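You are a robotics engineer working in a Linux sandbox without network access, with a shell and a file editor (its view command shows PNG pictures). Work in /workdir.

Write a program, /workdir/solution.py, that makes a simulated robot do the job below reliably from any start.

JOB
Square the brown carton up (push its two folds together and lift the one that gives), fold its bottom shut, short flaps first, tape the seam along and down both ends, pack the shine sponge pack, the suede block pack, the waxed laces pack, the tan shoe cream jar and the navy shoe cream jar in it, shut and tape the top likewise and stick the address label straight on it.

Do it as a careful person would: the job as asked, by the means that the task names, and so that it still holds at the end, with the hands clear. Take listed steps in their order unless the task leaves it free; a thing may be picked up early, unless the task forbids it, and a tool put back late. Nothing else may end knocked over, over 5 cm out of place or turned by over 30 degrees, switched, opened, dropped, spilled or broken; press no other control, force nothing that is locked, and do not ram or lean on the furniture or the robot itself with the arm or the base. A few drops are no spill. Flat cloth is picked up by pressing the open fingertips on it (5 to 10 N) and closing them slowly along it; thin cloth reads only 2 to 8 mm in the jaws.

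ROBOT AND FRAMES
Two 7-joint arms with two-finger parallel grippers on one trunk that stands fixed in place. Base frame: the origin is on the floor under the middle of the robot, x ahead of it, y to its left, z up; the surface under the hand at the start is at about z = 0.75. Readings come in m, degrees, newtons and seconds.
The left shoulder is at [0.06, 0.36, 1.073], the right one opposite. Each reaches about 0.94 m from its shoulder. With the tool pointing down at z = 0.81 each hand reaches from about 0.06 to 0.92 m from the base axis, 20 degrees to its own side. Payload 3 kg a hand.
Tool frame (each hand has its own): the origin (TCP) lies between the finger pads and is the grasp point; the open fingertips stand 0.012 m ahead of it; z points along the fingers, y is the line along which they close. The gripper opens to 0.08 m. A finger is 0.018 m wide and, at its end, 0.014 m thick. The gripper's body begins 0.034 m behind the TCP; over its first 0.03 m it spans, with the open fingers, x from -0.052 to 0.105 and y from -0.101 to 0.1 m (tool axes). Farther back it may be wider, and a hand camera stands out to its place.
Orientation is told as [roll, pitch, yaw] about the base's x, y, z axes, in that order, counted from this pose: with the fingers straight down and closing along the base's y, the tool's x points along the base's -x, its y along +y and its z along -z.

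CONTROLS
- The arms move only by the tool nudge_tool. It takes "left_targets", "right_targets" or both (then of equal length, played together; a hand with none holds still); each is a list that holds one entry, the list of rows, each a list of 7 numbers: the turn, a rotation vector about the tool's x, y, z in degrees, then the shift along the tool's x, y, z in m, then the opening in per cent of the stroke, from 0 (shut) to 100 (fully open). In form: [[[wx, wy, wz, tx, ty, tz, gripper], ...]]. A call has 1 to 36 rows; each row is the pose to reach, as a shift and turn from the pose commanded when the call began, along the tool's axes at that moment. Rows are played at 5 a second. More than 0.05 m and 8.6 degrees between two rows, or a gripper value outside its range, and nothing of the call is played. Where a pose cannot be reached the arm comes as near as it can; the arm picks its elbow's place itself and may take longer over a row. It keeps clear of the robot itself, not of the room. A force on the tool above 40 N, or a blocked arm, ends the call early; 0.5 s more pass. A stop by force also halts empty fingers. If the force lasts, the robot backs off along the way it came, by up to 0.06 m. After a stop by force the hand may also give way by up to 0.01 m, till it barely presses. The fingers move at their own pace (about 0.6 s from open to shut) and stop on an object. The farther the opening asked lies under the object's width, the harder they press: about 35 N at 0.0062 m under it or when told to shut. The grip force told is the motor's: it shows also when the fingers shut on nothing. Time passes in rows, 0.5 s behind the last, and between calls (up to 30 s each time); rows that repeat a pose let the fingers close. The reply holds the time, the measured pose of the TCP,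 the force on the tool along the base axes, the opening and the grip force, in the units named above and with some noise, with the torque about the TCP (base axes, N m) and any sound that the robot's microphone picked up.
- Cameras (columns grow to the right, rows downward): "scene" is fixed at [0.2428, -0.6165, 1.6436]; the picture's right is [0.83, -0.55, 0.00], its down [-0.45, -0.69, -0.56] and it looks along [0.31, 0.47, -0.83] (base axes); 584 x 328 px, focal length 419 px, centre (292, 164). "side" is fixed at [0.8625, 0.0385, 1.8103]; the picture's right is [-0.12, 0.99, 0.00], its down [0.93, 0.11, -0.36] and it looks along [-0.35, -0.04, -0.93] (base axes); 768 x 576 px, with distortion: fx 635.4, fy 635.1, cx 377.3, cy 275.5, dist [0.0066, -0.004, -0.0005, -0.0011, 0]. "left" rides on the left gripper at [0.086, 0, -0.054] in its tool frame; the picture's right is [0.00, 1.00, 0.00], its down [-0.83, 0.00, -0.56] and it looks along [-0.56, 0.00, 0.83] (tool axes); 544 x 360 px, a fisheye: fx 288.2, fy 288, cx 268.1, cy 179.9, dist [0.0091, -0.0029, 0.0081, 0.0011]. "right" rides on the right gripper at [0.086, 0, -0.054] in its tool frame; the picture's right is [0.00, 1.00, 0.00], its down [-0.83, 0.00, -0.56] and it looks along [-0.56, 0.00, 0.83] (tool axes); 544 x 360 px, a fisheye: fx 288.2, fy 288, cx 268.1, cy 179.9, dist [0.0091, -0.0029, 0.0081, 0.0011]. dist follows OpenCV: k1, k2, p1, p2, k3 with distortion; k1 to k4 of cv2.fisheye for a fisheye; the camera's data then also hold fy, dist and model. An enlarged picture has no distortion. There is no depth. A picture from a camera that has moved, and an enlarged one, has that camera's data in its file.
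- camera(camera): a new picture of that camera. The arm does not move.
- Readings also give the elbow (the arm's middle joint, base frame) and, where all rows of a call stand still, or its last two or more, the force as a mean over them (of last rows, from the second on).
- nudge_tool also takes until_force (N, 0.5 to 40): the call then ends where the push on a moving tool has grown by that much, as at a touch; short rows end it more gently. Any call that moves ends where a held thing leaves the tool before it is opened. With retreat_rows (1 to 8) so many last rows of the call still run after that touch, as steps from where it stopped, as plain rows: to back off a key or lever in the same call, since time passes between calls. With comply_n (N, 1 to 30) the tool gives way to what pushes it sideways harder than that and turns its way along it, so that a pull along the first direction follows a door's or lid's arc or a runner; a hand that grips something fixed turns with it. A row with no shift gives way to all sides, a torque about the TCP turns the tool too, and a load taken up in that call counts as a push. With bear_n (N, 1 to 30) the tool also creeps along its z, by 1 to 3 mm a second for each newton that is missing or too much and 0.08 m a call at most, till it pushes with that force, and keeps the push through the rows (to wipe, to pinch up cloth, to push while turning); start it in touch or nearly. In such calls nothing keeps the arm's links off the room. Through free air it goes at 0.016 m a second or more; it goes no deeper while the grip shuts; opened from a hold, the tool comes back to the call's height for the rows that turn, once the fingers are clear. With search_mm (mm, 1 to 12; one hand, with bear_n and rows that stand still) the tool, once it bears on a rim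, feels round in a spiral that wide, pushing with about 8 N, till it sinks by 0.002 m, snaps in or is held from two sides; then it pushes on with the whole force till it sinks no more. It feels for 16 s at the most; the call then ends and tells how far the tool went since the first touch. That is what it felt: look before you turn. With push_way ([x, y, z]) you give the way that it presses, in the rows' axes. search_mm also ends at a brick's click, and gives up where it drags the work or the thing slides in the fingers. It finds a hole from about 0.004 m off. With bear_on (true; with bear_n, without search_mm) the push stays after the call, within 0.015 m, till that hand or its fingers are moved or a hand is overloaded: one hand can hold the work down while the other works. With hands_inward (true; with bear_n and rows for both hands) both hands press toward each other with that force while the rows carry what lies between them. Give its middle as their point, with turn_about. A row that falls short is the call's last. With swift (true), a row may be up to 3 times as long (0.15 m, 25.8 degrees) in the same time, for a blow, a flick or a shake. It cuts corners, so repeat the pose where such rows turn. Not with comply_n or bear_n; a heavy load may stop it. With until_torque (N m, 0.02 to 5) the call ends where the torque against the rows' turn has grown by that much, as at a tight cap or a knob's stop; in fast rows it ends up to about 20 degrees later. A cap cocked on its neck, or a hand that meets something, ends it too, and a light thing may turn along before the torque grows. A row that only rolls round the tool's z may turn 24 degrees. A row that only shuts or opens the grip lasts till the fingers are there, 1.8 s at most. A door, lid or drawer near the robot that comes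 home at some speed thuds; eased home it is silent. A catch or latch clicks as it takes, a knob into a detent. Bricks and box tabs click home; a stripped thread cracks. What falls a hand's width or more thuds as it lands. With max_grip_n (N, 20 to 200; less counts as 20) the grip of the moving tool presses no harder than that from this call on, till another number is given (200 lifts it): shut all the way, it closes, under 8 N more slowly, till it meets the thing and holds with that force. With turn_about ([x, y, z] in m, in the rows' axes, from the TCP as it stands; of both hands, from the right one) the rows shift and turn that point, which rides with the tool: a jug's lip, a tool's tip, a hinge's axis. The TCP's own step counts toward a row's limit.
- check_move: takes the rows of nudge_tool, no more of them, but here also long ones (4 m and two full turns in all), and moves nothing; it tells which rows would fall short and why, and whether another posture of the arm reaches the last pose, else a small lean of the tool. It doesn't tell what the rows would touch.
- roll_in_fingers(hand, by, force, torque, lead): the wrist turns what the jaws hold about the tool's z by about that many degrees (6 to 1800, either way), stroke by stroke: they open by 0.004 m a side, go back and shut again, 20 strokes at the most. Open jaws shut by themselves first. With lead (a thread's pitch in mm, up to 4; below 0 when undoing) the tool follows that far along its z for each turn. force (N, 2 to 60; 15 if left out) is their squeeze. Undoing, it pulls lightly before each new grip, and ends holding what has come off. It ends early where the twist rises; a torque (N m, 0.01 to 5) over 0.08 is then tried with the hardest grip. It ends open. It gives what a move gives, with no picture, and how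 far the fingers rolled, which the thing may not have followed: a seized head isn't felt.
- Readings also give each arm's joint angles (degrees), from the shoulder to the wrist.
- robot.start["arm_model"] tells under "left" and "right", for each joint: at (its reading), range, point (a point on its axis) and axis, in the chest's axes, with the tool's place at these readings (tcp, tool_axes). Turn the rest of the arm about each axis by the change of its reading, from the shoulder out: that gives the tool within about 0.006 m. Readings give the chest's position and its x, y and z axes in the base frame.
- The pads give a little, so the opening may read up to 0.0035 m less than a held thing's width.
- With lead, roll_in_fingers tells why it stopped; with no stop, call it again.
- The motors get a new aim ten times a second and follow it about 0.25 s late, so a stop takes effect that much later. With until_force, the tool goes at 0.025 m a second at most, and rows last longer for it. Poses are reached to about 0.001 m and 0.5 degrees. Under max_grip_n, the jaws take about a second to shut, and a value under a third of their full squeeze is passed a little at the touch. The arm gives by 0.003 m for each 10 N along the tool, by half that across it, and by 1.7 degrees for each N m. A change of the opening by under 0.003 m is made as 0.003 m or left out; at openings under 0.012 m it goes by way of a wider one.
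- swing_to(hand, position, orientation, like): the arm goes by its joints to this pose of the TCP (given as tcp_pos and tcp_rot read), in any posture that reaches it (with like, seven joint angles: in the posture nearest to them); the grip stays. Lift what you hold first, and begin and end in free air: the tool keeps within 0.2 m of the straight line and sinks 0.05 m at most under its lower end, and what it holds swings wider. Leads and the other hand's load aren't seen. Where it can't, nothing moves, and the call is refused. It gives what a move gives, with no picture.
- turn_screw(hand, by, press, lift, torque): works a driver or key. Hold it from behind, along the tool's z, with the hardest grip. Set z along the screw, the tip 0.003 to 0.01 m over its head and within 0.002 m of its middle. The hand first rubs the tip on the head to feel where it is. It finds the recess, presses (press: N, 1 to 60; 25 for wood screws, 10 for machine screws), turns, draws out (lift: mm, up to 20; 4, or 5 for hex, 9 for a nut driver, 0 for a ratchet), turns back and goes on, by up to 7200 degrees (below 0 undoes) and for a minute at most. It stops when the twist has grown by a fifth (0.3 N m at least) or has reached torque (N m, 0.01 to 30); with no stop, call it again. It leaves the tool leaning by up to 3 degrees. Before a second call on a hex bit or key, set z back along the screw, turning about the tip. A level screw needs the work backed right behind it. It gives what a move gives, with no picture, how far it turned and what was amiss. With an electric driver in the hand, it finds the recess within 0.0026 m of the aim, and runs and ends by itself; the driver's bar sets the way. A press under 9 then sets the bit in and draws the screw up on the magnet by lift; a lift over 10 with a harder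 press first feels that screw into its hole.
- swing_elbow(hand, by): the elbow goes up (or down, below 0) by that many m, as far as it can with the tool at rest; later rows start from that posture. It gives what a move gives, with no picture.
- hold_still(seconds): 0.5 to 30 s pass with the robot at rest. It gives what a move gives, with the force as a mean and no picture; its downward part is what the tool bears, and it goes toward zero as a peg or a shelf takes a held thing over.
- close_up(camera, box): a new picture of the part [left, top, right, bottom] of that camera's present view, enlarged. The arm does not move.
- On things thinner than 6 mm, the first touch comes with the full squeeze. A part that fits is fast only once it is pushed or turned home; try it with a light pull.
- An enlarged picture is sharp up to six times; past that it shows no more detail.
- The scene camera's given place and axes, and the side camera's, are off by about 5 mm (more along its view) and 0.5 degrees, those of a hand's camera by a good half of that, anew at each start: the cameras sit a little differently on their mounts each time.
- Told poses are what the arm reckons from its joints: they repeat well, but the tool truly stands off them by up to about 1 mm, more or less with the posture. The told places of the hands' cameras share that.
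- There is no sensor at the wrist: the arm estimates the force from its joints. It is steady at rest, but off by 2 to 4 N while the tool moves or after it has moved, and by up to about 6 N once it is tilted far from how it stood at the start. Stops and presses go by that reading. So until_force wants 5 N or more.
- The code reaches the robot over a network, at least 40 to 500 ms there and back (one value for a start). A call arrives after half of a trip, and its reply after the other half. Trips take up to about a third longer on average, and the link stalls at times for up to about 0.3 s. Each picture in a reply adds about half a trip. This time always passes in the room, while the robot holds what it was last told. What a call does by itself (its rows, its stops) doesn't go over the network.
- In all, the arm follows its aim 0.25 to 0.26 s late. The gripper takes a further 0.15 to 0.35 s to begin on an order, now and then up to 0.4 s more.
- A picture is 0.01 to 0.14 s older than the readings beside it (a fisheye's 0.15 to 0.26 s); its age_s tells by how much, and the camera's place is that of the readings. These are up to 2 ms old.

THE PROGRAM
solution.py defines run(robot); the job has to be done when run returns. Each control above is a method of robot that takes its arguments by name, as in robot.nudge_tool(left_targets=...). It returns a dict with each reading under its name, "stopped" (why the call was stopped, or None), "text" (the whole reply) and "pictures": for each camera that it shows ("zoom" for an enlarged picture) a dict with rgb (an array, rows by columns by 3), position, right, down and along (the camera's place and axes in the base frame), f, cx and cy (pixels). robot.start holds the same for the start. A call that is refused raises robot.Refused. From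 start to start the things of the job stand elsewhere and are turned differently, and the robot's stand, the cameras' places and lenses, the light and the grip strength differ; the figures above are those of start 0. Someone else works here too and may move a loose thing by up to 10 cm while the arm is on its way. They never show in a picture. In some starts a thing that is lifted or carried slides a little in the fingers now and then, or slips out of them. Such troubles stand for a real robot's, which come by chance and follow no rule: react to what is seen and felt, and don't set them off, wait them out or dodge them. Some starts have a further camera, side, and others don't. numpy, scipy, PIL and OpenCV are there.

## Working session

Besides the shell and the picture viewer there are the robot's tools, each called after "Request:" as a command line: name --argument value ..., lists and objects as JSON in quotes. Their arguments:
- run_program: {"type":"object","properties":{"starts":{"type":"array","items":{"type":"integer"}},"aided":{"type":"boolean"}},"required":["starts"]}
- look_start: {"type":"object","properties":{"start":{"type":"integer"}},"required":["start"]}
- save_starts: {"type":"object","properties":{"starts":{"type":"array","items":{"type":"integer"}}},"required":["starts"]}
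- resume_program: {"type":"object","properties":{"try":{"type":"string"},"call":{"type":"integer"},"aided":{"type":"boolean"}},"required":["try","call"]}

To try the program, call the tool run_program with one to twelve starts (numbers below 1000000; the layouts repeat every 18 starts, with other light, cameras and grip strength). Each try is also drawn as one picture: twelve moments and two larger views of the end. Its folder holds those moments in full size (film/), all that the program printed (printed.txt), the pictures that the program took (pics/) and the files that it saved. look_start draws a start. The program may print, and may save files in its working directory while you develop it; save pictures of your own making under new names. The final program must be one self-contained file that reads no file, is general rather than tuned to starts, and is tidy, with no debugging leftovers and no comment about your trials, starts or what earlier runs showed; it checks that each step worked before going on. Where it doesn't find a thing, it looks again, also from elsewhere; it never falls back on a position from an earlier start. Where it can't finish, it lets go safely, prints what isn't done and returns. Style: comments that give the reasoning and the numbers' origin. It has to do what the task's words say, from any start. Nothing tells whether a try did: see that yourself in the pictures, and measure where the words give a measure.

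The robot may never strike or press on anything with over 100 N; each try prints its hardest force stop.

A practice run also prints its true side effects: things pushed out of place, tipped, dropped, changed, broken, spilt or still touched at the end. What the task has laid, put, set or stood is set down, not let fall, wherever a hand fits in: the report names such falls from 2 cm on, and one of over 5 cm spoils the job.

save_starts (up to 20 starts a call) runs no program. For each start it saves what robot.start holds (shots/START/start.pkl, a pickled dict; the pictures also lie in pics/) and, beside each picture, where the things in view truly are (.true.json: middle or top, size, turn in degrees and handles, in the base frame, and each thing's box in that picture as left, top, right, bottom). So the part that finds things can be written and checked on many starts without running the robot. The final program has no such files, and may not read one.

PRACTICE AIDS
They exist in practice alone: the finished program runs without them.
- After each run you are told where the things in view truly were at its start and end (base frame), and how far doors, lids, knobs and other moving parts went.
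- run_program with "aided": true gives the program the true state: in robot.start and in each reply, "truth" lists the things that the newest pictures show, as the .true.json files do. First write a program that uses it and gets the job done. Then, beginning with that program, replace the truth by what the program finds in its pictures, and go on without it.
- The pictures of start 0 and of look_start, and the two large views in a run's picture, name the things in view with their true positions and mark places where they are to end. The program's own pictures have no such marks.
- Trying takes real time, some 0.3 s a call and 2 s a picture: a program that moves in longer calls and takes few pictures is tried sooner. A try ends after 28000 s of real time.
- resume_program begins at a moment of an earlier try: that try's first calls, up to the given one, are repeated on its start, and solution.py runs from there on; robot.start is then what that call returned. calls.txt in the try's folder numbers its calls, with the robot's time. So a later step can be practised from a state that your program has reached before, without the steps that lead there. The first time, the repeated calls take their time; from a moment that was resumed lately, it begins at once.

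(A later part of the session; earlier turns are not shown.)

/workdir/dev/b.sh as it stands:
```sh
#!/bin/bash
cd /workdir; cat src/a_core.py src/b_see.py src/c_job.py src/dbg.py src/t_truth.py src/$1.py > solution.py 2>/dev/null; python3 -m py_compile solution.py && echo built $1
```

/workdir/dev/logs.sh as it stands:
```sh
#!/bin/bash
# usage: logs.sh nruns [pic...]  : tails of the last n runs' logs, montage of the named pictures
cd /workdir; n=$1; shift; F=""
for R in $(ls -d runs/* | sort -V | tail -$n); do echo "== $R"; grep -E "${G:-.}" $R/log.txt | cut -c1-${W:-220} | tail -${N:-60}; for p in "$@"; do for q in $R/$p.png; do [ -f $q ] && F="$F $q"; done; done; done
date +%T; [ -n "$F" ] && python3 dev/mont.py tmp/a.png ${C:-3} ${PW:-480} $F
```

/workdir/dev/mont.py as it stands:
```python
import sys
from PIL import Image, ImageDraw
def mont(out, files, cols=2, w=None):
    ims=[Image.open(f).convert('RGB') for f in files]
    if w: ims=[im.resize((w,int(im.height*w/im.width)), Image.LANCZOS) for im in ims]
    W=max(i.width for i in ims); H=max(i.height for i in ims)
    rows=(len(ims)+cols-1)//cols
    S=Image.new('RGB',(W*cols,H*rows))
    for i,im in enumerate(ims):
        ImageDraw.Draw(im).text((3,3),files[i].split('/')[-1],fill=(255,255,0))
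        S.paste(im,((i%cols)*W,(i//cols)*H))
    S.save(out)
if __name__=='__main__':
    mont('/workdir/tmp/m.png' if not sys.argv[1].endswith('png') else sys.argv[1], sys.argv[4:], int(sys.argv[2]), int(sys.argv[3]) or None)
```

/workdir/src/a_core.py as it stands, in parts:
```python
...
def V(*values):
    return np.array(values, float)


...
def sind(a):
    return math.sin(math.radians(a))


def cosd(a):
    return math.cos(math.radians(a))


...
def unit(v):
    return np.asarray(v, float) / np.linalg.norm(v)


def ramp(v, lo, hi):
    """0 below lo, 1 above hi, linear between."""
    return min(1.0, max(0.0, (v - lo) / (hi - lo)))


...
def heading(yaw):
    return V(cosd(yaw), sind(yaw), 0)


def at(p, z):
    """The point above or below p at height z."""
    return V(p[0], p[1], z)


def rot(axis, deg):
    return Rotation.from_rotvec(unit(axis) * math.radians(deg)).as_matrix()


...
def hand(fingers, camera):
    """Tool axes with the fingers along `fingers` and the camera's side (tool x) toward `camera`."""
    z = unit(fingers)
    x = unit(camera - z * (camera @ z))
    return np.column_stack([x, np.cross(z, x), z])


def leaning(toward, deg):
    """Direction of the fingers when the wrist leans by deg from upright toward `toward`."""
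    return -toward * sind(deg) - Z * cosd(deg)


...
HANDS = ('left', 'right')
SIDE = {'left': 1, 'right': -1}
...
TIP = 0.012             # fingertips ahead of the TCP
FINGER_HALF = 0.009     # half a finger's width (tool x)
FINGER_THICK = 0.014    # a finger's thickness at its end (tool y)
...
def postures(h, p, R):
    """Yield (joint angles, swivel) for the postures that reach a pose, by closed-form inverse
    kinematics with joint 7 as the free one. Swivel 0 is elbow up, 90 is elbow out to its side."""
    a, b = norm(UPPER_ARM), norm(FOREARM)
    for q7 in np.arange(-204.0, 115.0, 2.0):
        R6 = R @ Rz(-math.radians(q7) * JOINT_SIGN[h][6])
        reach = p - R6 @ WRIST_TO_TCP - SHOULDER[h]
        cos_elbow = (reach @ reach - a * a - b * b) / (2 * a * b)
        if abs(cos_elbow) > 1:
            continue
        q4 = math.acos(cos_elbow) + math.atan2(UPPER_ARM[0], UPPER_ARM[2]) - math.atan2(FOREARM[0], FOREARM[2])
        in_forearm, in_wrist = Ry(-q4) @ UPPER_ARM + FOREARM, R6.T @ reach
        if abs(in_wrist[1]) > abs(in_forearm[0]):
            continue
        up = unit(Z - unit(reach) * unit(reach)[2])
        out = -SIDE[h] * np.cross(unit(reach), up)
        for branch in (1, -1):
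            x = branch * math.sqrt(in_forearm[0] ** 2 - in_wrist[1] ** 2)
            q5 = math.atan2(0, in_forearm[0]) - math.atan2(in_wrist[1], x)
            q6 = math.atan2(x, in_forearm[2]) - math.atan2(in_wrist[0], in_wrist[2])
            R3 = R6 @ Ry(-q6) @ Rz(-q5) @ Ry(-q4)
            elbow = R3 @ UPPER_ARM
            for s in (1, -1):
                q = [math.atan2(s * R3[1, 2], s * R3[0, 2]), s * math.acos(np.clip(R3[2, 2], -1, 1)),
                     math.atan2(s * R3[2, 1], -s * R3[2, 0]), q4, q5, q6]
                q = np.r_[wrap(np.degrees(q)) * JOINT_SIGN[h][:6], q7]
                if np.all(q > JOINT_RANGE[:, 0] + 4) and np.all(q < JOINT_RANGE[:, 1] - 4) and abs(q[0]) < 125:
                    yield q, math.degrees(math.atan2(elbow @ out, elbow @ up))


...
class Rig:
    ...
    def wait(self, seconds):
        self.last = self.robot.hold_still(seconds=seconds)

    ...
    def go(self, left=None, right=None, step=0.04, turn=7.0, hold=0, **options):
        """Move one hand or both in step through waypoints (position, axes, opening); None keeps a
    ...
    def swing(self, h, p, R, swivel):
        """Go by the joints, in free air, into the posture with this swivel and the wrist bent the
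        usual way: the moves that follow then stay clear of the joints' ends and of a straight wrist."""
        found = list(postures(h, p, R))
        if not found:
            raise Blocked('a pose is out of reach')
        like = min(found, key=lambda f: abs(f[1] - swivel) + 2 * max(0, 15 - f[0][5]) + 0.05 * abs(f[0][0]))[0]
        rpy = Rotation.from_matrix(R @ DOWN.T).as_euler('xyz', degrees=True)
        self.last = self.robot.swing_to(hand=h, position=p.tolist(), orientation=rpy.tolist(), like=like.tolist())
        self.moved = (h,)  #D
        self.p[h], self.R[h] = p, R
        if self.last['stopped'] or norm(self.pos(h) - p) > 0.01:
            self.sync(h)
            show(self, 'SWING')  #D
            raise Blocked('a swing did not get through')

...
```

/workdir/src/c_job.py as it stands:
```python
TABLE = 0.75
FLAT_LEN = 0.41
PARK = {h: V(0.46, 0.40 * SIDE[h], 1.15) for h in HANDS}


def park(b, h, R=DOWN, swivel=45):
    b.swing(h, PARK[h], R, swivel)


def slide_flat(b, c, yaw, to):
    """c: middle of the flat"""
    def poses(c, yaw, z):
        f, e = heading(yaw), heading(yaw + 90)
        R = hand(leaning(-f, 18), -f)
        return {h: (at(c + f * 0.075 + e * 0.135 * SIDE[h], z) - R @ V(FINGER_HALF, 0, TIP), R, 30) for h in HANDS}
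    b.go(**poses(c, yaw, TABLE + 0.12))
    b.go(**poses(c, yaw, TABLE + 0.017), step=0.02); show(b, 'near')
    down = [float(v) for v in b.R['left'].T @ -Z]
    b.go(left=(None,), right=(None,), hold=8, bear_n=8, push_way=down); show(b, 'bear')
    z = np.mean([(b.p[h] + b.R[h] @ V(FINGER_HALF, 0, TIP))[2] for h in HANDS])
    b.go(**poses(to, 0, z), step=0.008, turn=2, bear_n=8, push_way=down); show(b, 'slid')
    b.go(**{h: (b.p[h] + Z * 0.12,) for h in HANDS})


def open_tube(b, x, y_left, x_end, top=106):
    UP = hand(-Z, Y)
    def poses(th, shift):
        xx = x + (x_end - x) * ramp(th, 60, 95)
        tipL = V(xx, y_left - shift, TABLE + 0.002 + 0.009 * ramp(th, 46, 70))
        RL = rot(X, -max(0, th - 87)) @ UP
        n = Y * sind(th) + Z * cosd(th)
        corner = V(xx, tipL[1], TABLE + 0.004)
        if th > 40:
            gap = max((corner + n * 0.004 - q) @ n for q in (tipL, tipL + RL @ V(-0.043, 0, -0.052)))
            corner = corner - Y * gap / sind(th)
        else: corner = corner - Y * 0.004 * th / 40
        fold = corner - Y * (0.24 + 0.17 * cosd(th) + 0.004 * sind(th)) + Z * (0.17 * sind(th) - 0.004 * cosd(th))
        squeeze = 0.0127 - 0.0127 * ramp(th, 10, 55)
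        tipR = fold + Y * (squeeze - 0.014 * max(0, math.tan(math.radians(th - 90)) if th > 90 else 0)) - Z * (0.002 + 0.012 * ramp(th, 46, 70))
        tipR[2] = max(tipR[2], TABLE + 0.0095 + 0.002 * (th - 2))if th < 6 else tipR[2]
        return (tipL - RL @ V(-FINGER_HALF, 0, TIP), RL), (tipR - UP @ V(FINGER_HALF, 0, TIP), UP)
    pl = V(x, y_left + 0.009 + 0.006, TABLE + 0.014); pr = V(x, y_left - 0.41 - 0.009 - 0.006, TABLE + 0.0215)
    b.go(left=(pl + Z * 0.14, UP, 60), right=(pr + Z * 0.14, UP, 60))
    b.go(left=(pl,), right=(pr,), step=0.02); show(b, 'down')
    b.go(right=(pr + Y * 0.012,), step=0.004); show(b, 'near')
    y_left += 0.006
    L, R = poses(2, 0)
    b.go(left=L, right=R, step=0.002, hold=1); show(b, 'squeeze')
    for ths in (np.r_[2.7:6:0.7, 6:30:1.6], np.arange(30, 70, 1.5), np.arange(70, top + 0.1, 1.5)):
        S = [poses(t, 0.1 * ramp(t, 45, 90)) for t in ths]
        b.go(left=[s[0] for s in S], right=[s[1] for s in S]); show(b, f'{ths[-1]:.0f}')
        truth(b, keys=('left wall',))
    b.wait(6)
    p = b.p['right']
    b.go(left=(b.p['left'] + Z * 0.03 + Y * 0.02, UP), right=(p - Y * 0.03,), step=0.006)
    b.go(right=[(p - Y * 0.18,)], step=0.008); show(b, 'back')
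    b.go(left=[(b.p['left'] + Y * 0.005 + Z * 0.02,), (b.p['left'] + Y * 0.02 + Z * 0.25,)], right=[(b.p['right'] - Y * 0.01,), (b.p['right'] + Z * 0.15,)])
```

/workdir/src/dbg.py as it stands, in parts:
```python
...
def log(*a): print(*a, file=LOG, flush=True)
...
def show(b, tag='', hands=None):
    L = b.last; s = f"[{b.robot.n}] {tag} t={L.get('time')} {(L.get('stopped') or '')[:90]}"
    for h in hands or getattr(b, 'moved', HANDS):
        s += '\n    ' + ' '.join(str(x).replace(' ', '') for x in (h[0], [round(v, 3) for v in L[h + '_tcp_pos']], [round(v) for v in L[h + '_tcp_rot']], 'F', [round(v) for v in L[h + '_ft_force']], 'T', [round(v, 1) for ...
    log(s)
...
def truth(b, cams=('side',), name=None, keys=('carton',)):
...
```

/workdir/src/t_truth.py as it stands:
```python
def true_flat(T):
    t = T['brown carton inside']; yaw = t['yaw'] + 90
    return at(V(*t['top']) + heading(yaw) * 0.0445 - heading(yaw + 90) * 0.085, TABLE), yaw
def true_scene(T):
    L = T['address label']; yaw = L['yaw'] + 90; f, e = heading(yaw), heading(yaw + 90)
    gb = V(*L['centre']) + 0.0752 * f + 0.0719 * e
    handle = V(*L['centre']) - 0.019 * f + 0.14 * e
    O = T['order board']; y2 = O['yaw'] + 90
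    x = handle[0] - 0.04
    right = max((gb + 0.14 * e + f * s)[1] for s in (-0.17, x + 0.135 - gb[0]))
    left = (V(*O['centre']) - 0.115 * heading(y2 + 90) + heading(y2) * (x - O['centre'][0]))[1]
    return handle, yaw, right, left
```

View /workdir/tmp/a.png

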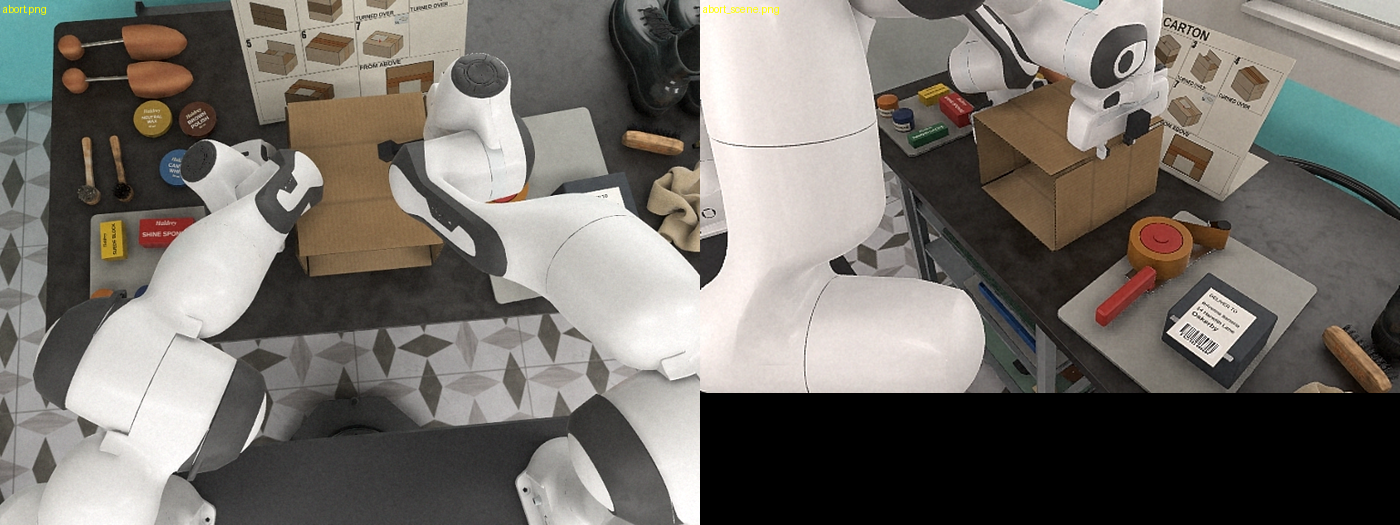

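```bash
cd /workdir; python3 - <<'E'
import re
s=open('src/a_core.py').read()
s=s.replace("and abs(q[0]) < 125:", "and abs(q[0]) < 140:")
s=s.replace("like = min(found, key=lambda f: abs(f[1] - swivel) + 2 * max(0, 15 - f[0][5]) + 0.05 * abs(f[0][0]))[0]",
"like = min(found, key=lambda f: abs(f[1] - swivel) + 2 * max(0, 15 - f[0][5]) + max(0, 10 - f[0][1]))[0]")
open('src/a_core.py','w').write(s)
s=open('src/c_job.py').read()
a=s.index('def open_tube')
s=s[:a]+'''def open_tube(b, x, y_left, x_end, top=106):
    UP = hand(-Z, Y)
    def poses(th, xx, squeeze):
        tipL = V(xx, y_left - min(0.11, 0.17 * (1 - cosd(th))) * ramp(th, 20, 40), TABLE + 0.002 + 0.009 * ramp(th, 46, 60))
        RL = rot(X, -8 * ramp(th, 46, 56) - 12 * ramp(th, 62, 74)) @ UP
        n = Y * sind(th) + Z * cosd(th)
        corner = V(xx, tipL[1], TABLE + 0.004)
        if th > 40:
            gap = max((corner + n * 0.004 - q) @ n for q in (tipL, tipL + RL @ V(-0.043, 0, -0.052)))
            corner = corner - Y * gap / sind(th)
        else: corner = corner - Y * 0.004 * th / 40
        fold = corner - Y * (0.24 + 0.17 * cosd(th) + 0.004 * sind(th)) + Z * (0.17 * sind(th) - 0.004 * cosd(th))
        tipR = fold + Y * (squeeze - 0.014 * max(0, math.tan(math.radians(th - 90)) if th > 90 else 0)) - Z * (0.002 + 0.014 * ramp(th, 46, 70))
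        if th < 6: tipR[2] = max(tipR[2], TABLE + 0.0095 + 0.002 * (th - 2))
        return (tipL - RL @ V(-FINGER_HALF, 0, TIP), RL), (tipR - UP @ V(FINGER_HALF, 0, TIP), UP)
    pl = V(x, y_left + 0.009 + 0.006, TABLE + 0.014); pr = V(x, y_left - 0.41 - 0.009 - 0.006, TABLE + 0.0215)
    b.swing('left', pl + Z * 0.2, UP, 55); b.swing('right', pr + Z * 0.2, UP, 55)
    b.go(left=(pl + Z * 0.05, UP, 60), right=(pr + Z * 0.05, UP, 60), hold=1)
    b.go(left=(pl,), right=(pr,), step=0.015); show(b, 'down')
    b.go(right=(pr + Y * 0.012,), step=0.004); show(b, 'near')
    y_left += 0.006
    L, R = poses(2, x, 0.0127)
    b.go(left=L, right=R, step=0.002, hold=1); show(b, 'squeeze')
    for ths in (np.r_[2.7:6:0.7, 6:30:1.6], np.arange(30, 70, 1.5), np.arange(70, top + 0.1, 1.5)):
        S = [poses(t, x + (x_end - x) * ramp(t, 60, 95), 0.0127 * (1 - ramp(t, 10, 55))) for t in ths]
        b.go(left=[s[0] for s in S], right=[s[1] for s in S]); show(b, f'{ths[-1]:.0f}')
        truth(b, keys=('left wall',))
    b.wait(6)
    S = [poses(t, x_end, 0) for t in np.arange(top, 41, -3)]
    b.go(left=[s[0] for s in S], right=[s[1] for s in S]); show(b, 'back')
    b.go(left=[(b.p['left'] + Z * 0.02,), (b.p['left'] + Y * 0.02 + Z * 0.25,)], right=[(b.p['right'] - Y * 0.02,), (b.p['right'] - Y * 0.02 + Z * 0.15,)])


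def stand_up(b, edge, to):
    """edge: middle of the upper long flap's free edge"""
    R = hand(X, -Y)
    P = edge + X * 0.026
    b.swing('right', P + V(-0.03, -0.05, 0.22), R, 75); show(b, 'swung')
    b.go(right=[(P + V(-0.06, 0, 0.1), R, 70), (P - X * 0.06,)]); show(b, 'front')
    b.go(right=(P,), step=0.02); show(b, 'in')
    b.go(right=(P, R, 0), hold=3); show(b, 'shut')
    b.go(right=(P + Z * 0.1,), step=0.015, hold=2); show(b, 'lift')
    b.go(right=[(at(to, TABLE + 0.31), rot(Y, 100) @ R)], turn=4, hold=3); show(b, 'turned')
    truth(b, ('side',), 'turned')
    b.go(right=[(at(to, TABLE + 0.246), rot(Y, 90) @ R)], step=0.008, hold=3); show(b, 'down')
    b.go(right=[(None, None, 40)] * 4 + [(b.p['right'] + Z * 0.12,)], step=0.02); show(b, 'off')


def square_up(b, c, yaw0, th0, c1, yaw1, th1=138):
    def poses(c, yaw, th, z, g=None):
        w, u = heading(yaw), heading(yaw + 90)
        d, n = w * sind(th) - u * cosd(th), w * cosd(th) + u * sind(th)
        return {h: (at(c, z) + SIDE[h] * (u * 0.12 + n * 0.002), hand(-Z, -d), g) for h in HANDS}
    def follow(steps, **kw): b.go(**{h: [s[h] for s in steps] for h in HANDS}, **kw)
    z = TABLE + 0.245
    over = poses(c, yaw0, th0, z + 0.12)
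    for h in HANDS: b.swing(h, *over[h][:2], 45); show(b, 'over')
    b.go(**poses(c, yaw0, th0, z + 0.06, 50), hold=1)
    b.go(**poses(c, yaw0, th0, z), step=0.02)
    b.go(**poses(c, yaw0, th0, z, 0), hold=3); show(b, 'pinch')
    follow([poses(c + (c1 - c) * ramp(k, 0, 0.4), yaw0 * (1 - k), th0 + (th1 - th0) * k, z + 0.002) for k in np.linspace(0, 1, 22)[1:]]); show(b, 'bent')
    b.wait(5); truth(b, name='bent')
    follow([poses(c1, 0, t, z + 0.002) for t in np.linspace(th1, 90, 11)[1:]]); show(b, 'back')
    follow([poses(c1, t, 90, z + 0.002) for t in np.linspace(0, yaw1, 13)[1:]] + [poses(c1, yaw1, 90, z)]); show(b, 'yawed')
    follow([poses(c1, yaw1, 90, z, 50)] * 3 + [poses(c1, yaw1, 90, z + 0.1)], step=0.02)


def fold_short(b, c, yaw, pivot):
    w, u = heading(yaw), heading(yaw + 90)
    R = hand(-Z, -w)
    def poses(inset, dz): return {h: (at(c + w * 0.01 + SIDE[h] * u * (0.122 - inset + 0.054), pivot + dz + TIP), R, 100) for h in HANDS}
    def follow(way, **kw): b.go(**{h: [poses(*p)[h] for p in way] for h in HANDS}, **kw)
    follow([(-0.015, 0.13)]); show(b, 'over')
    follow([(-0.015, 0.036)], step=0.02); show(b, 'beside')
    follow([(-0.004, 0.036), (0.012, 0.035), (0.026, 0.028), (0.036, 0.016), (0.038, 0.0)], step=0.004); show(b, 'level')
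    follow([(0.038, -0.024), (0.036, -0.028), (0.032, -0.031)], step=0.003); show(b, 'under')
    b.wait(5); truth(b, name='under')
    follow([(0.038, -0.02), (0.038, 0.04)], step=0.008)
    follow([(0.0, 0.13)])


def fold_long(b, c, yaw, rim, upto=90):
    w, u = heading(yaw), heading(yaw + 90)
    def pose(h, phi, r, lift=0.0):
        s = SIDE[h]
        R = hand(leaning(s * w, 20), s * w) if False else hand(leaning(s * w, LEAN[h]), s * w)
        along = -s * w * sind(phi) + Z * cosd(phi); n = s * w * cosd(phi) + Z * sind(phi)
        tip = at(c + s * w * 0.087 + s * u * 0.035, rim) + along * r + n * 0.002
        corner = min((R @ V(k * FINGER_HALF, 0, TIP) for k in (-1, 1)), key=lambda v: v @ n)
        inner = R @ V(-FINGER_HALF, 0, TIP)
        return (tip - inner + n * ((inner - corner) @ n) + Z * lift, R, 100)
    for h in HANDS: b.swing(h, *pose(h, -15, 0.06, 0.15)[:2], 45); show(b, 'over')
    b.go(**{h: pose(h, -15, 0.06) for h in HANDS}, step=0.02)
    for lo, hi in ((-15, 20), (20, 70), (70, upto)):
        b.go(**{h: [pose(h, p, 0.06 - 0.014 * ramp(p, 30, 80)) for p in np.linspace(lo, hi, 10)[1:]] for h in HANDS}, hold=2); show(b, f'long {hi}')
        truth(b, name=f'long{hi}')
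    b.wait(4)
    b.go(**{h: (b.p[h] + SIDE[h] * w * 0.03 + Z * 0.1,) for h in HANDS}, step=0.008)
LEAN = {'left': 0, 'right': 30}
'''
s=s.replace("PARK = {h: V(0.46, 0.40 * SIDE[h], 1.15) for h in HANDS}","PARK = {h: V(0.55, 0.42 * SIDE[h], 1.13) for h in HANDS}").replace("swivel=45):","swivel=55):")
open('src/c_job.py','w').write(s)
E
cat >> src/t_truth.py <<'E'
def true_tube(b, name=None):
    """lying: middle of the upper long flap's near edge"""
    T = truth(b, ('side', 'scene'), name)
    th = [t['now'] if 'back' not in n else 180 - t['now'] for n, t in T.items() if n.endswith('wall')][0]
    f = V(*T['brown carton']['centre']) if 'brown carton' in T else None
    return T, th, f
def true_box(b, name=None):
    """standing: middle, yaw of w, theta"""
    T = truth(b, ('side', 'scene'), name)
    th = ([t['now'] if 'back' not in n else 180 - t['now'] for n, t in T.items() if n.endswith('wall')] + [90])[0]
    piv = {}
    for n, t in T.items():
        if n.endswith('flap') or n.endswith('wall'): piv.setdefault(n.split()[2], []).append(t)
    F = V(*T['brown carton']['centre']) if 'brown carton' in T else None
    I = V(*T['brown carton inside']['top']) if 'brown carton inside' in T else None
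    if F is None or I is None: log('  (no front wall)'); return None
    n = unit((I - F) * V(1, 1, 0)); yaw = math.degrees(math.atan2(n[1], n[0]))
    return F, n, th
E
cat > src/m1.py <<'E'
def main(b):
    for h in HANDS: park(b, h); show(b, 'park')
    T = {t['name']: t for t in b.robot.start['truth']}; T.update(truth(b, ('side', 'scene', 'left')))
    c, yaw = true_flat(T); handle, gyaw, right, left = true_scene(T); log('flat', c, yaw, handle, right, left)
    slack = left - right - FLAT_LEN
    to = V(handle[0] - 0.04, right + FLAT_LEN / 2 + max(0.003, (slack - 0.034) / 2), TABLE)
    slide_flat(b, c, yaw, to)
    c = to; x = max(c[0], 0.6)
    open_tube(b, c[0], c[1] + FLAT_LEN / 2, x)
    park(b, 'left')
    T, th, F = true_tube(b, 'open')
    edge = F + V(-0.1355, -0.17 * cosd(th), 0.17 * sind(th) + 0.004)
    work = V(max(0.59, handle[0] - 0.02), np.clip(-0.045, right + 0.16, left - 0.16), 0); log('work', work)
    stand_up(b, edge, work + V(0.06, -0.04, 0))
    park(b, 'right')
    log(true_box(b, 'stood'))
E
dev/b.sh m1
```

```text
built m1
```

Request:
run_program --starts '[5,14]' --aided true

```text
start 5: the program ran to its end; ended at 82 s after 31 calls; force stops 0; side effects: shoe brush was pushed out of place; packing board was pushed out of place; picture: runs/038_start5/film.png
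truly, at the start (base frame, m): brown carton middle [0.538, 0.111, 0.752], turned -91.0 degrees; shine sponge pack middle [0.554, 0.326, 0.777], turned -96.0 degrees; brown carton inside top [0.494, 0.112, 0.838], turned -91.0 degrees; suede block pack middle [0.555, 0.431, 0.772], turned 0.0 degrees; waxed laces pack middle [0.447, 0.289, 0.77], turned -3.0 degrees; tan shoe cream jar middle [0.436, 0.448, 0.779], turned -93.0 degrees; navy shoe cream jar middle [0.431, 0.368, 0.779], turned -93.0 degrees; address label middle [0.506, -0.399, 0.834], turned -88.0 degrees; brown carton back top flap middle [0.628, -0.061, 0.762], turned to 0.0 degrees (shut 90.0, open 0.0); brown carton back wall middle [0.534, -0.059, 0.762], turned to 178.0 degrees (shut 90.0, open 0.0); order board middle [0.499, 0.369, 0.754], turned -93.0 degrees; brown carton front top flap middle [0.632, 0.109, 0.752], turned to 0.0 degrees (shut 90.0, open 0.0); brown carton left top flap middle [0.629, 0.144, 0.759], turned to 0.0 degrees (shut 90.0, open 0.0); red tape gun middle [0.576, -0.24, 0.788], turned 2.0 degrees; brown carton back bottom flap middle [0.441, -0.057, 0.762], turned to 0.0 degrees (shut 90.0, open 0.0); brown carton left wall middle [0.539, 0.146, 0.759], turned to 2.0 degrees (shut 90.0, open 0.0)
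truly, at the end (base frame, m): brown carton middle [0.563, 0.013, 0.752], turned -101.0 degrees; shine sponge pack middle [0.554, 0.326, 0.777], turned -96.0 degrees; brown carton inside top [0.519, 0.022, 0.838], turned -101.0 degrees; suede block pack middle [0.555, 0.431, 0.772], turned 0.0 degrees; waxed laces pack middle [0.447, 0.289, 0.77], turned -3.0 degrees; tan shoe cream jar middle [0.436, 0.448, 0.779], turned -93.0 degrees; navy shoe cream jar middle [0.431, 0.368, 0.779], turned -93.0 degrees; address label middle [0.519, -0.501, 0.834], turned -91.0 degrees; brown carton back top flap middle [0.624, -0.171, 0.762], turned to -0.9 degrees (shut 90.0, open 0.0); red tape gun middle [0.592, -0.345, 0.788], turned 0.0 degrees; brown carton back wall middle [0.531, -0.154, 0.762], turned to 178.0 degrees (shut 90.0, open 0.0); brown carton back bottom flap middle [0.439, -0.136, 0.761], turned to 0.4 degrees (shut 90.0, open 0.0); tape gun board middle [0.595, -0.432, 0.754], turned -91.0 degrees; brown carton front top flap middle [0.655, -0.004, 0.752], turned to 0.1 degrees (shut 90.0, open 0.0); brown carton left top flap middle [0.658, 0.031, 0.758], turned to 0.2 degrees (shut 90.0, open 0.0); label feeder middle [0.545, -0.502, 0.796], turned -91.0 degrees
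truly, parts that move: brown carton back top flap turns from 90 (shut) to 0 (open) degrees: 0 at the start, -1.5 to 0.3 on the way, -0.9 at the end; brown carton back wall turns from 90 (shut) to 0 (open) degrees: 178 at the start, 176.6 to 178 on the way, 178 at the end; brown carton front top flap turns from 90 (shut) to 0 (open) degrees: 0 at the start, 0 to 0.1 on the way, 0.1 at the end; brown carton left top flap turns from 90 (shut) to 0 (open) degrees: 0 at the start, 0 to 0.3 on the way, 0.2 at the end; brown carton back bottom flap turns from 90 (shut) to 0 (open) degrees: 0 at the start, 0 to 1.1 on the way, 0.4 at the end; brown carton left wall turns from 90 (shut) to 0 (open) degrees: 2 at the start, 2 to 3.4 on the way, 2 at the end; brown carton left bottom flap turns from 90 (shut) to 0 (open) degrees: 0 at the start, 0 to 0 on the way, 0 at the end; brown carton front bottom flap turns from 90 (shut) to 0 (open) degrees: 0 at the start, 0 to 0 on the way, 0 at the end
ABORT it found no way there; nothing moved

start 14: the program ran to its end; ended at 50 s after 23 calls; force stops 1, the hardest at 40 N; side effects: carton right is still touched; carton left is still touched; carton back bottom is still touched; picture: runs/038_start14/film.png
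truly, at the start (base frame, m): brown carton middle [0.738, 0.008, 0.752], turned -96.0 degrees; shine sponge pack middle [0.755, 0.224, 0.777], turned -94.0 degrees; brown carton inside top [0.694, 0.013, 0.838], turned -96.0 degrees; suede block pack middle [0.751, 0.329, 0.772], turned 2.0 degrees; waxed laces pack middle [0.65, 0.183, 0.77], turned -1.0 degrees; tan shoe cream jar middle [0.632, 0.341, 0.779], turned -91.0 degrees; navy shoe cream jar middle [0.631, 0.261, 0.779], turned -91.0 degrees; address label middle [0.683, -0.507, 0.834], turned -91.0 degrees; brown carton back bottom flap middle [0.627, -0.15, 0.762], turned to 0.0 degrees (shut 90.0, open 0.0); brown carton back wall middle [0.72, -0.16, 0.762], turned to 178.0 degrees (shut 90.0, open 0.0); brown carton back top flap middle [0.814, -0.17, 0.762], turned to 0.0 degrees (shut 90.0, open 0.0); red tape gun middle [0.758, -0.35, 0.788], turned -1.0 degrees; brown carton front bottom flap middle [0.645, 0.019, 0.752], turned to 0.0 degrees (shut 90.0, open 0.0); order board middle [0.698, 0.265, 0.754], turned -91.0 degrees; brown carton left bottom flap middle [0.653, 0.053, 0.759], turned to 0.0 degrees (shut 90.0, open 0.0); brown carton left wall middle [0.742, 0.043, 0.759], turned to 2.0 degrees (shut 90.0, open 0.0)
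truly, at the end (base frame, m): brown carton middle [0.651, -0.108, 0.752], turned -85.0 degrees; shine sponge pack middle [0.755, 0.224, 0.777], turned -94.0 degrees; brown carton inside top [0.607, -0.112, 0.838], turned -85.0 degrees; suede block pack middle [0.751, 0.329, 0.772], turned 2.0 degrees; waxed laces pack middle [0.65, 0.183, 0.77], turned -1.0 degrees; tan shoe cream jar middle [0.632, 0.341, 0.779], turned -91.0 degrees; navy shoe cream jar middle [0.631, 0.261, 0.779], turned -91.0 degrees; address label middle [0.683, -0.507, 0.834], turned -90.0 degrees; brown carton left wall middle [0.642, 0.008, 0.839], turned to 86.3 degrees (shut 90.0, open 0.0); brown carton left bottom flap middle [0.552, 0.001, 0.839], turned to 0.0 degrees (shut 90.0, open 0.0); brown carton right bottom flap middle [0.572, -0.242, 0.838], turned to -0.3 degrees (shut 90.0, open 0.0); brown carton left top flap middle [0.732, 0.015, 0.839], turned to 0.3 degrees (shut 90.0, open 0.0); brown carton back wall middle [0.652, -0.119, 0.925], turned to 93.7 degrees (shut 90.0, open 0.0); brown carton back bottom flap middle [0.558, -0.126, 0.924], turned to 1.5 degrees (shut 90.0, open 0.0); brown carton right top flap middle [0.751, -0.228, 0.838], turned to 0.0 degrees (shut 90.0, open 0.0); brown carton front bottom flap middle [0.558, -0.116, 0.752], turned to 0.0 degrees (shut 90.0, open 0.0)
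truly, parts that move: brown carton back bottom flap turns from 90 (shut) to 0 (open) degrees: 0 at the start, -0.1 to 2.7 on the way, 1.5 at the end; brown carton back wall turns from 90 (shut) to 0 (open) degrees: 178 at the start, 93.6 to 178 on the way, 93.7 at the end; brown carton back top flap turns from 90 (shut) to 0 (open) degrees: 0 at the start, 0 to 0.3 on the way, 0.3 at the end; brown carton front bottom flap turns from 90 (shut) to 0 (open) degrees: 0 at the start, 0 to 0 on the way, 0 at the end; brown carton left bottom flap turns from 90 (shut) to 0 (open) degrees: 0 at the start, 0 to 0 on the way, 0 at the end; brown carton left wall turns from 90 (shut) to 0 (open) degrees: 2 at the start, 2 to 86.4 on the way, 86.3 at the end; brown carton front top flap turns from 90 (shut) to 0 (open) degrees: 0 at the start, 0 to 0.1 on the way, 0.1 at the end; brown carton left top flap turns from 90 (shut) to 0 (open) degrees: 0 at the start, 0 to 0.3 on the way, 0.3 at the end
ABORT a move did not get through (stopped in row 25 (right hand): the force on the tool passed its limit at 40 N (the readings are from after the stop); the commanded pose is now the measured one)
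```

```bash
cd /workdir; N=70 C=2 dev/logs.sh 2 open stood abort
```

```text
== runs/038_start5
[1] park t=4.0 
    l [0.55,0.42,1.131] [0,0,0] F [0,0,1] T [0.1,-0.1,-0.2] w 0.08 q [-99,49,113,119,-44,86,27] sw 55
[2] park t=8.7 
    r [0.55,-0.42,1.13] [0,0,0] F [2,0,0] T [0.1,0.2,-0.1] w 0.08 q [-99,49,113,119,-44,86,27] sw 55
[5] truth: C@[0.538,0.111,0.752] y-91.0 t0; inside@[0.494,0.112,0.838] y-91.0 tNone
flat [0.53700977 0.02623631 0.75      ] -1.0 [ 0.48212564 -0.25974837  0.834     ] -0.18465766341788925 0.25713417727102333
[7] near t=15.6 
    l [0.62,0.16,0.78] [0,-18,-1] F [1,-1,1] T [0.0,0.2,0.1] w 0.0239 q [-36,55,55,118,-92,40,78] sw 43
    r [0.615,-0.109,0.783] [0,-18,-1] F [0,2,9] T [-0.6,0.2,0.2] w 0.0242 q [-28,54,53,115,-89,42,83] sw 41
[8] bear t=18.3 
    l [0.619,0.159,0.774] [0,-18,-1] F [-2,0,8] T [0.0,0.1,0.1] w 0.0239 q [-36,56,54,118,-93,40,79] sw 43
    r [0.614,-0.108,0.782] [-1,-18,-1] F [2,4,8] T [-0.8,0.3,0.2] w 0.0242 q [-28,54,53,115,-89,42,84] sw 41
[9] slid t=21.8 
    l [0.523,0.16,0.775] [0,-18,0] F [3,1,6] T [0.1,-0.0,0.1] w 0.0237 q [-39,47,55,134,-100,37,95] sw 38
    r [0.523,-0.113,0.777] [1,-18,0] F [6,2,8] T [-0.1,0.5,0.3] w 0.0239 q [-31,47,53,130,-97,37,97] sw 37
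[14] down t=38.3 
    l [0.442,0.243,0.764] [0,0,-90] F [0,0,0] T [0.1,-0.0,-0.1] w 0.0481 q [-65,58,66,146,-89,50,-17] sw 53
    r [0.442,-0.197,0.774] [0,0,-90] F [1,-4,12] T [0.1,0.6,0.2] w 0.0481 q [-59,60,68,143,-87,53,-193] sw 56
[15] near t=39.8 
    r [0.442,-0.184,0.772] [0,0,-90] F [0,-2,0] T [0.1,-0.1,0.2] w 0.0481 q [-57,60,68,142,-87,53,-192] sw 56
[16] squeeze t=42.3 
    l [0.442,0.243,0.764] [0,0,-90] F [0,1,0] T [-0.1,0.0,0.0] w 0.0481 q [-65,57,66,146,-89,50,-17] sw 53
    r [0.442,-0.172,0.772] [0,0,-90] F [2,-3,0] T [0.2,0.1,0.1] w 0.0481 q [-55,61,68,142,-87,54,-190] sw 57
[17] 28 t=47.2 
    l [0.442,0.236,0.764] [0,0,-90] F [1,2,0] T [-0.0,0.2,-0.0] w 0.0481 q [-64,58,66,145,-88,51,-16] sw 53
    r [0.442,-0.17,0.842] [0,0,-90] F [1,-1,-1] T [0.2,-0.1,-0.2] w 0.0481 q [-62,57,80,145,-77,58,-194] sw 56
[18] truth: left wall=2
[19] 69 t=54.4 
    l [0.483,0.145,0.769] [0,-14,-89] F [-4,18,0] T [0.4,0.2,0.1] w 0.0476 q [-55,69,65,135,-86,44,-17] sw 62
    r [0.483,-0.194,0.908] [0,0,-90] F [0,-1,0] T [0.1,-0.1,0.0] w 0.0481 q [-69,56,90,140,-67,65,-204] sw 57
[20] truth: left wall=3
[21] 106 t=60.9 
    l [0.6,0.147,0.768] [0,-19,-91] F [-4,22,1] T [0.5,0.3,-1.2] w 0.0488 q [-50,78,67,116,-76,48,-35] sw 68
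    r [0.6,-0.133,0.915] [0,0,-90] F [1,-2,0] T [0.3,-0.0,-0.0] w 0.0481 q [-46,62,82,114,-67,72,-208] sw 62
[22] truth: left wall=3
[24] back t=73.7 
    l [0.6,0.197,0.765] [0,0,-90] F [0,-1,0] T [0.2,0.0,-0.1] w 0.0481 q [-46,68,64,116,-79,58,-29] sw 58
    r [0.6,-0.195,0.877] [0,0,-90] F [1,-1,1] T [0.2,0.1,0.1] w 0.0481 q [-56,78,86,118,-82,81,-209] sw 78
[28] truth: C@[0.563,0.013,0.752] y-101.0 t0; inside@[0.519,0.022,0.838] y-101.0 tNone; back top=-1; back wall=178; back bot=0; front top=0; left top=0
work [ 0.59       -0.02465766  0.        ]
ABORT Refused('it found no way there; nothing moved')
[31] truth: C@[0.563,0.013,0.752] y-101.0 t0; inside@[0.519,0.022,0.838] y-101.0 tNone; back top=-1; back wall=178; back bot=0; front top=0; left top=0
== runs/038_start14
[1] park t=4.4 
    l [0.55,0.42,1.13] [0,0,0] F [0,-2,2] T [0.2,0.0,0.0] w 0.0799 q [-99,49,113,120,-44,86,28] sw 55
[2] park t=8.3 
    r [0.55,-0.42,1.13] [0,0,0] F [-2,2,-1] T [-0.1,-0.2,-0.1] w 0.0799 q [-99,49,113,120,-44,86,27] sw 55
[5] truth: C@[0.738,0.008,0.752] y-96.0 t0; inside@[0.694,0.013,0.838] y-96.0 tNone
flat [ 0.7293713  -0.07618588  0.75      ] -6.0 [ 0.66644623 -0.36668973  0.834     ] -0.29347778526610613 0.15126630052107604
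[7] near t=14.1 
    l [0.823,0.05,0.782] [0,-18,-6] F [-1,0,2] T [0.0,-0.1,0.0] w 0.0238 q [-4,80,52,56,-71,52,42] sw 51
    r [0.795,-0.218,0.783] [0,-18,-6] F [-2,2,4] T [-0.3,0.0,-0.0] w 0.0238 q [-28,70,53,84,-80,48,57] sw 50
[8] bear t=16.5 
    l [0.823,0.05,0.774] [0,-18,-6] F [-2,1,8] T [-0.2,-0.1,0.1] w 0.0235 q [-3,81,51,55,-71,51,42] sw 51
    r [0.795,-0.217,0.781] [-1,-18,-6] F [0,4,7] T [-0.5,0.1,-0.1] w 0.0238 q [-27,70,52,83,-80,48,58] sw 49
[9] slid t=20.1 
    l [0.709,0.052,0.774] [0,-18,0] F [4,5,8] T [-0.1,-0.2,0.2] w 0.0231 q [-12,63,46,91,-78,43,71] sw 41
    r [0.709,-0.22,0.778] [1,-19,0] F [6,4,10] T [0.0,-0.2,0.0] w 0.0235 q [-36,61,51,105,-86,38,64] sw 44
MISS left 0.0061 -0.0 time: 21.3 | left_tcp_pos: [0.7063, 0.0484, 0.8901] | left_tcp_rot: [0.3, -18.0, 0.1] | left_ft_force: [-0.1, -0.6, -0.2] | left_torque: [0.03, -0.12, -0.04] | left_grip_width: 0.0238 | left_grip_fo
[10] miss t=21.3 
    l [0.706,0.048,0.89] [0,-18,0] F [0,-1,0] T [0.0,-0.1,-0.0] w 0.0238 q [-18,53,55,96,-69,50,66] sw 41
    r [0.707,-0.223,0.892] [1,-18,0] F [0,1,0] T [0.0,0.0,-0.1] w 0.0238 q [-45,51,63,110,-73,44,56] sw 44
MISS right 0.0060 0.5 time: 21.3 | left_tcp_pos: [0.7063, 0.0484, 0.8901] | left_tcp_rot: [0.3, -18.0, 0.1] | left_ft_force: [-0.1, -0.6, -0.2] | left_torque: [0.03, -0.12, -0.04] | left_grip_width: 0.0238 | left_grip_fo
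[10] miss t=21.3 
    l [0.706,0.048,0.89] [0,-18,0] F [0,-1,0] T [0.0,-0.1,-0.0] w 0.0238 q [-18,53,55,96,-69,50,66] sw 41
    r [0.707,-0.223,0.892] [1,-18,0] F [0,1,0] T [0.0,0.0,-0.1] w 0.0238 q [-45,51,63,110,-73,44,56] sw 44
[14] down t=29.5 
    l [0.627,0.135,0.764] [0,0,-90] F [0,0,2] T [-0.1,-0.1,-0.0] w 0.0479 q [-32,65,59,106,-71,55,-29] sw 52
    r [0.627,-0.306,0.772] [0,0,-90] F [-1,2,0] T [-0.1,-0.0,0.0] w 0.0479 q [-8,34,12,121,-15,26,106] sw 7
[15] near t=30.6 
    r [0.627,-0.295,0.771] [0,0,-90] F [-1,-1,-1] T [-0.1,-0.1,0.1] w 0.0479 q [-4,34,9,121,-12,26,105] sw 5
[16] squeeze t=32.8 
    l [0.628,0.141,0.764] [0,0,-89] F [2,10,3] T [0.2,-0.2,0.3] w 0.0479 q [-33,65,59,106,-71,56,-28] sw 52
    r [0.626,-0.287,0.771] [0,0,-90] F [-3,-12,2] T [-0.1,-0.1,0.4] w 0.0483 q [-3,34,9,121,-12,26,106] sw 5
[17] 28 t=37.4 
    l [0.628,0.13,0.764] [0,0,-89] F [1,9,2] T [-0.1,0.1,0.2] w 0.0479 q [-31,65,59,106,-71,56,-28] sw 52
    r [0.627,-0.281,0.841] [0,0,-90] F [-2,-6,0] T [0.0,0.0,0.2] w 0.0479 q [-4,25,11,122,-9,33,104] sw 5
[18] truth: left wall=27
[19] 69 t=43.6 
    l [0.629,0.036,0.77] [0,-14,-89] F [0,14,0] T [0.1,-0.2,0.5] w 0.0479 q [-27,73,61,101,-69,46,-28] sw 59
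    r [0.628,-0.307,0.915] [0,0,-90] F [-3,-9,14] T [0.2,0.0,0.1] w 0.0479 q [-6,16,12,123,-5,41,99] sw 3
[20] truth: left wall=64
[21] BLOCKED t=49.5 stopped in row 25 (right hand): the force on the tool passed its limit at 40 N (the readin
    l [0.631,0.039,0.769] [0,-24,-89] F [1,1,0] T [-0.0,-0.1,0.2] w 0.0479 q [-32,78,63,103,-69,40,-32] sw 64
    r [0.63,-0.25,0.934] [2,0,-89] F [-1,-2,2] T [0.1,0.0,0.2] w 0.0479 q [-2,15,14,121,-5,42,104] sw 4
ABORT Blocked('a move did not get through (stopped in row 25 (right hand): the force on the tool passed its limit at 40 N (the readings are from after the stop); the commanded pose is now the measured one)')
[23] truth: C@[0.651,-0.108,0.752] y-85.0 t0; inside@[0.607,-0.112,0.839] y-85.0 tNone; left wall=86; left bot=0; right bot=-0; left top=0; back wall=94; back bot=2; right top=0; front bot=0
09:12:48
```

```bash
cd /workdir; python3 - <<'E'
s=open('src/c_job.py').read()
s=s.replace('''        R = hand(leaning(-f, 18), -f)
        return {h: (at(c + f * 0.075 + e * 0.135 * SIDE[h], z) - R @ V(FINGER_HALF, 0, TIP), R, 30) for h in HANDS}
    b.go(**poses(c, yaw, TABLE + 0.12))
    b.go(**poses(c, yaw, TABLE + 0.017), step=0.02); show(b, 'near')
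    down = [float(v) for v in b.R['left'].T @ -Z]
    b.go(left=(None,), right=(None,), hold=8, bear_n=8, push_way=down); show(b, 'bear')
    z = np.mean([(b.p[h] + b.R[h] @ V(FINGER_HALF, 0, TIP))[2] for h in HANDS])
    b.go(**poses(to, 0, z), step=0.008, turn=2, bear_n=8, push_way=down); show(b, 'slid')
''','''        return {h: (at(c + f * 0.08 + e * along, z), hand(leaning(-f, lean), SIDE[h] * e), 0) for h, along in zip(HANDS, (0.13, -0.085))}
    lean = 15 * ramp(c[0], 0.62, 0.72)
    z = TABLE + 0.014 + TIP + FINGER_THICK * sind(lean)
    for h, (p, R, g) in poses(c, yaw, TABLE + 0.2).items(): b.swing(h, p, R, 50)
    b.go(**poses(c, yaw, z + 0.05), hold=2)
    b.go(**poses(c, yaw, z + 0.001), step=0.015); show(b, 'near')
    b.go(left=(None,), right=(None,), hold=8, bear_n=8); show(b, 'bear')
    b.go(**{h: (at(p, b.p[h][2]), R) for h, (p, R, g) in poses(to, 0, z).items()}, step=0.008, turn=2, bear_n=8); show(b, 'slid')
''')
s=s.replace("    UP = hand(-Z, Y)\n","    UP, RR = hand(-Z, Y), hand(-Z, -Y)\n").replace("(tipR - UP @ V(FINGER_HALF, 0, TIP), UP)","(tipR - RR @ V(-FINGER_HALF, 0, TIP), RR)").replace("pr + Z * 0.2, UP","pr + Z * 0.2, RR").replace("pr + Z * 0.05, UP","pr + Z * 0.05, RR")
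open('src/c_job.py','w').write(s)
s=open('src/m1.py').read()
s=s.replace("    for h in HANDS: park(b, h); show(b, 'park')\n","    park(b, 'right')\n").replace("    c = to; x","    c, yaw = true_flat(truth(b, ('side', 'left'))); log('to', to, 'is', c, yaw); x")
open('src/m1.py','w').write(s)
E
dev/b.sh m1
```

```text
built m1
```

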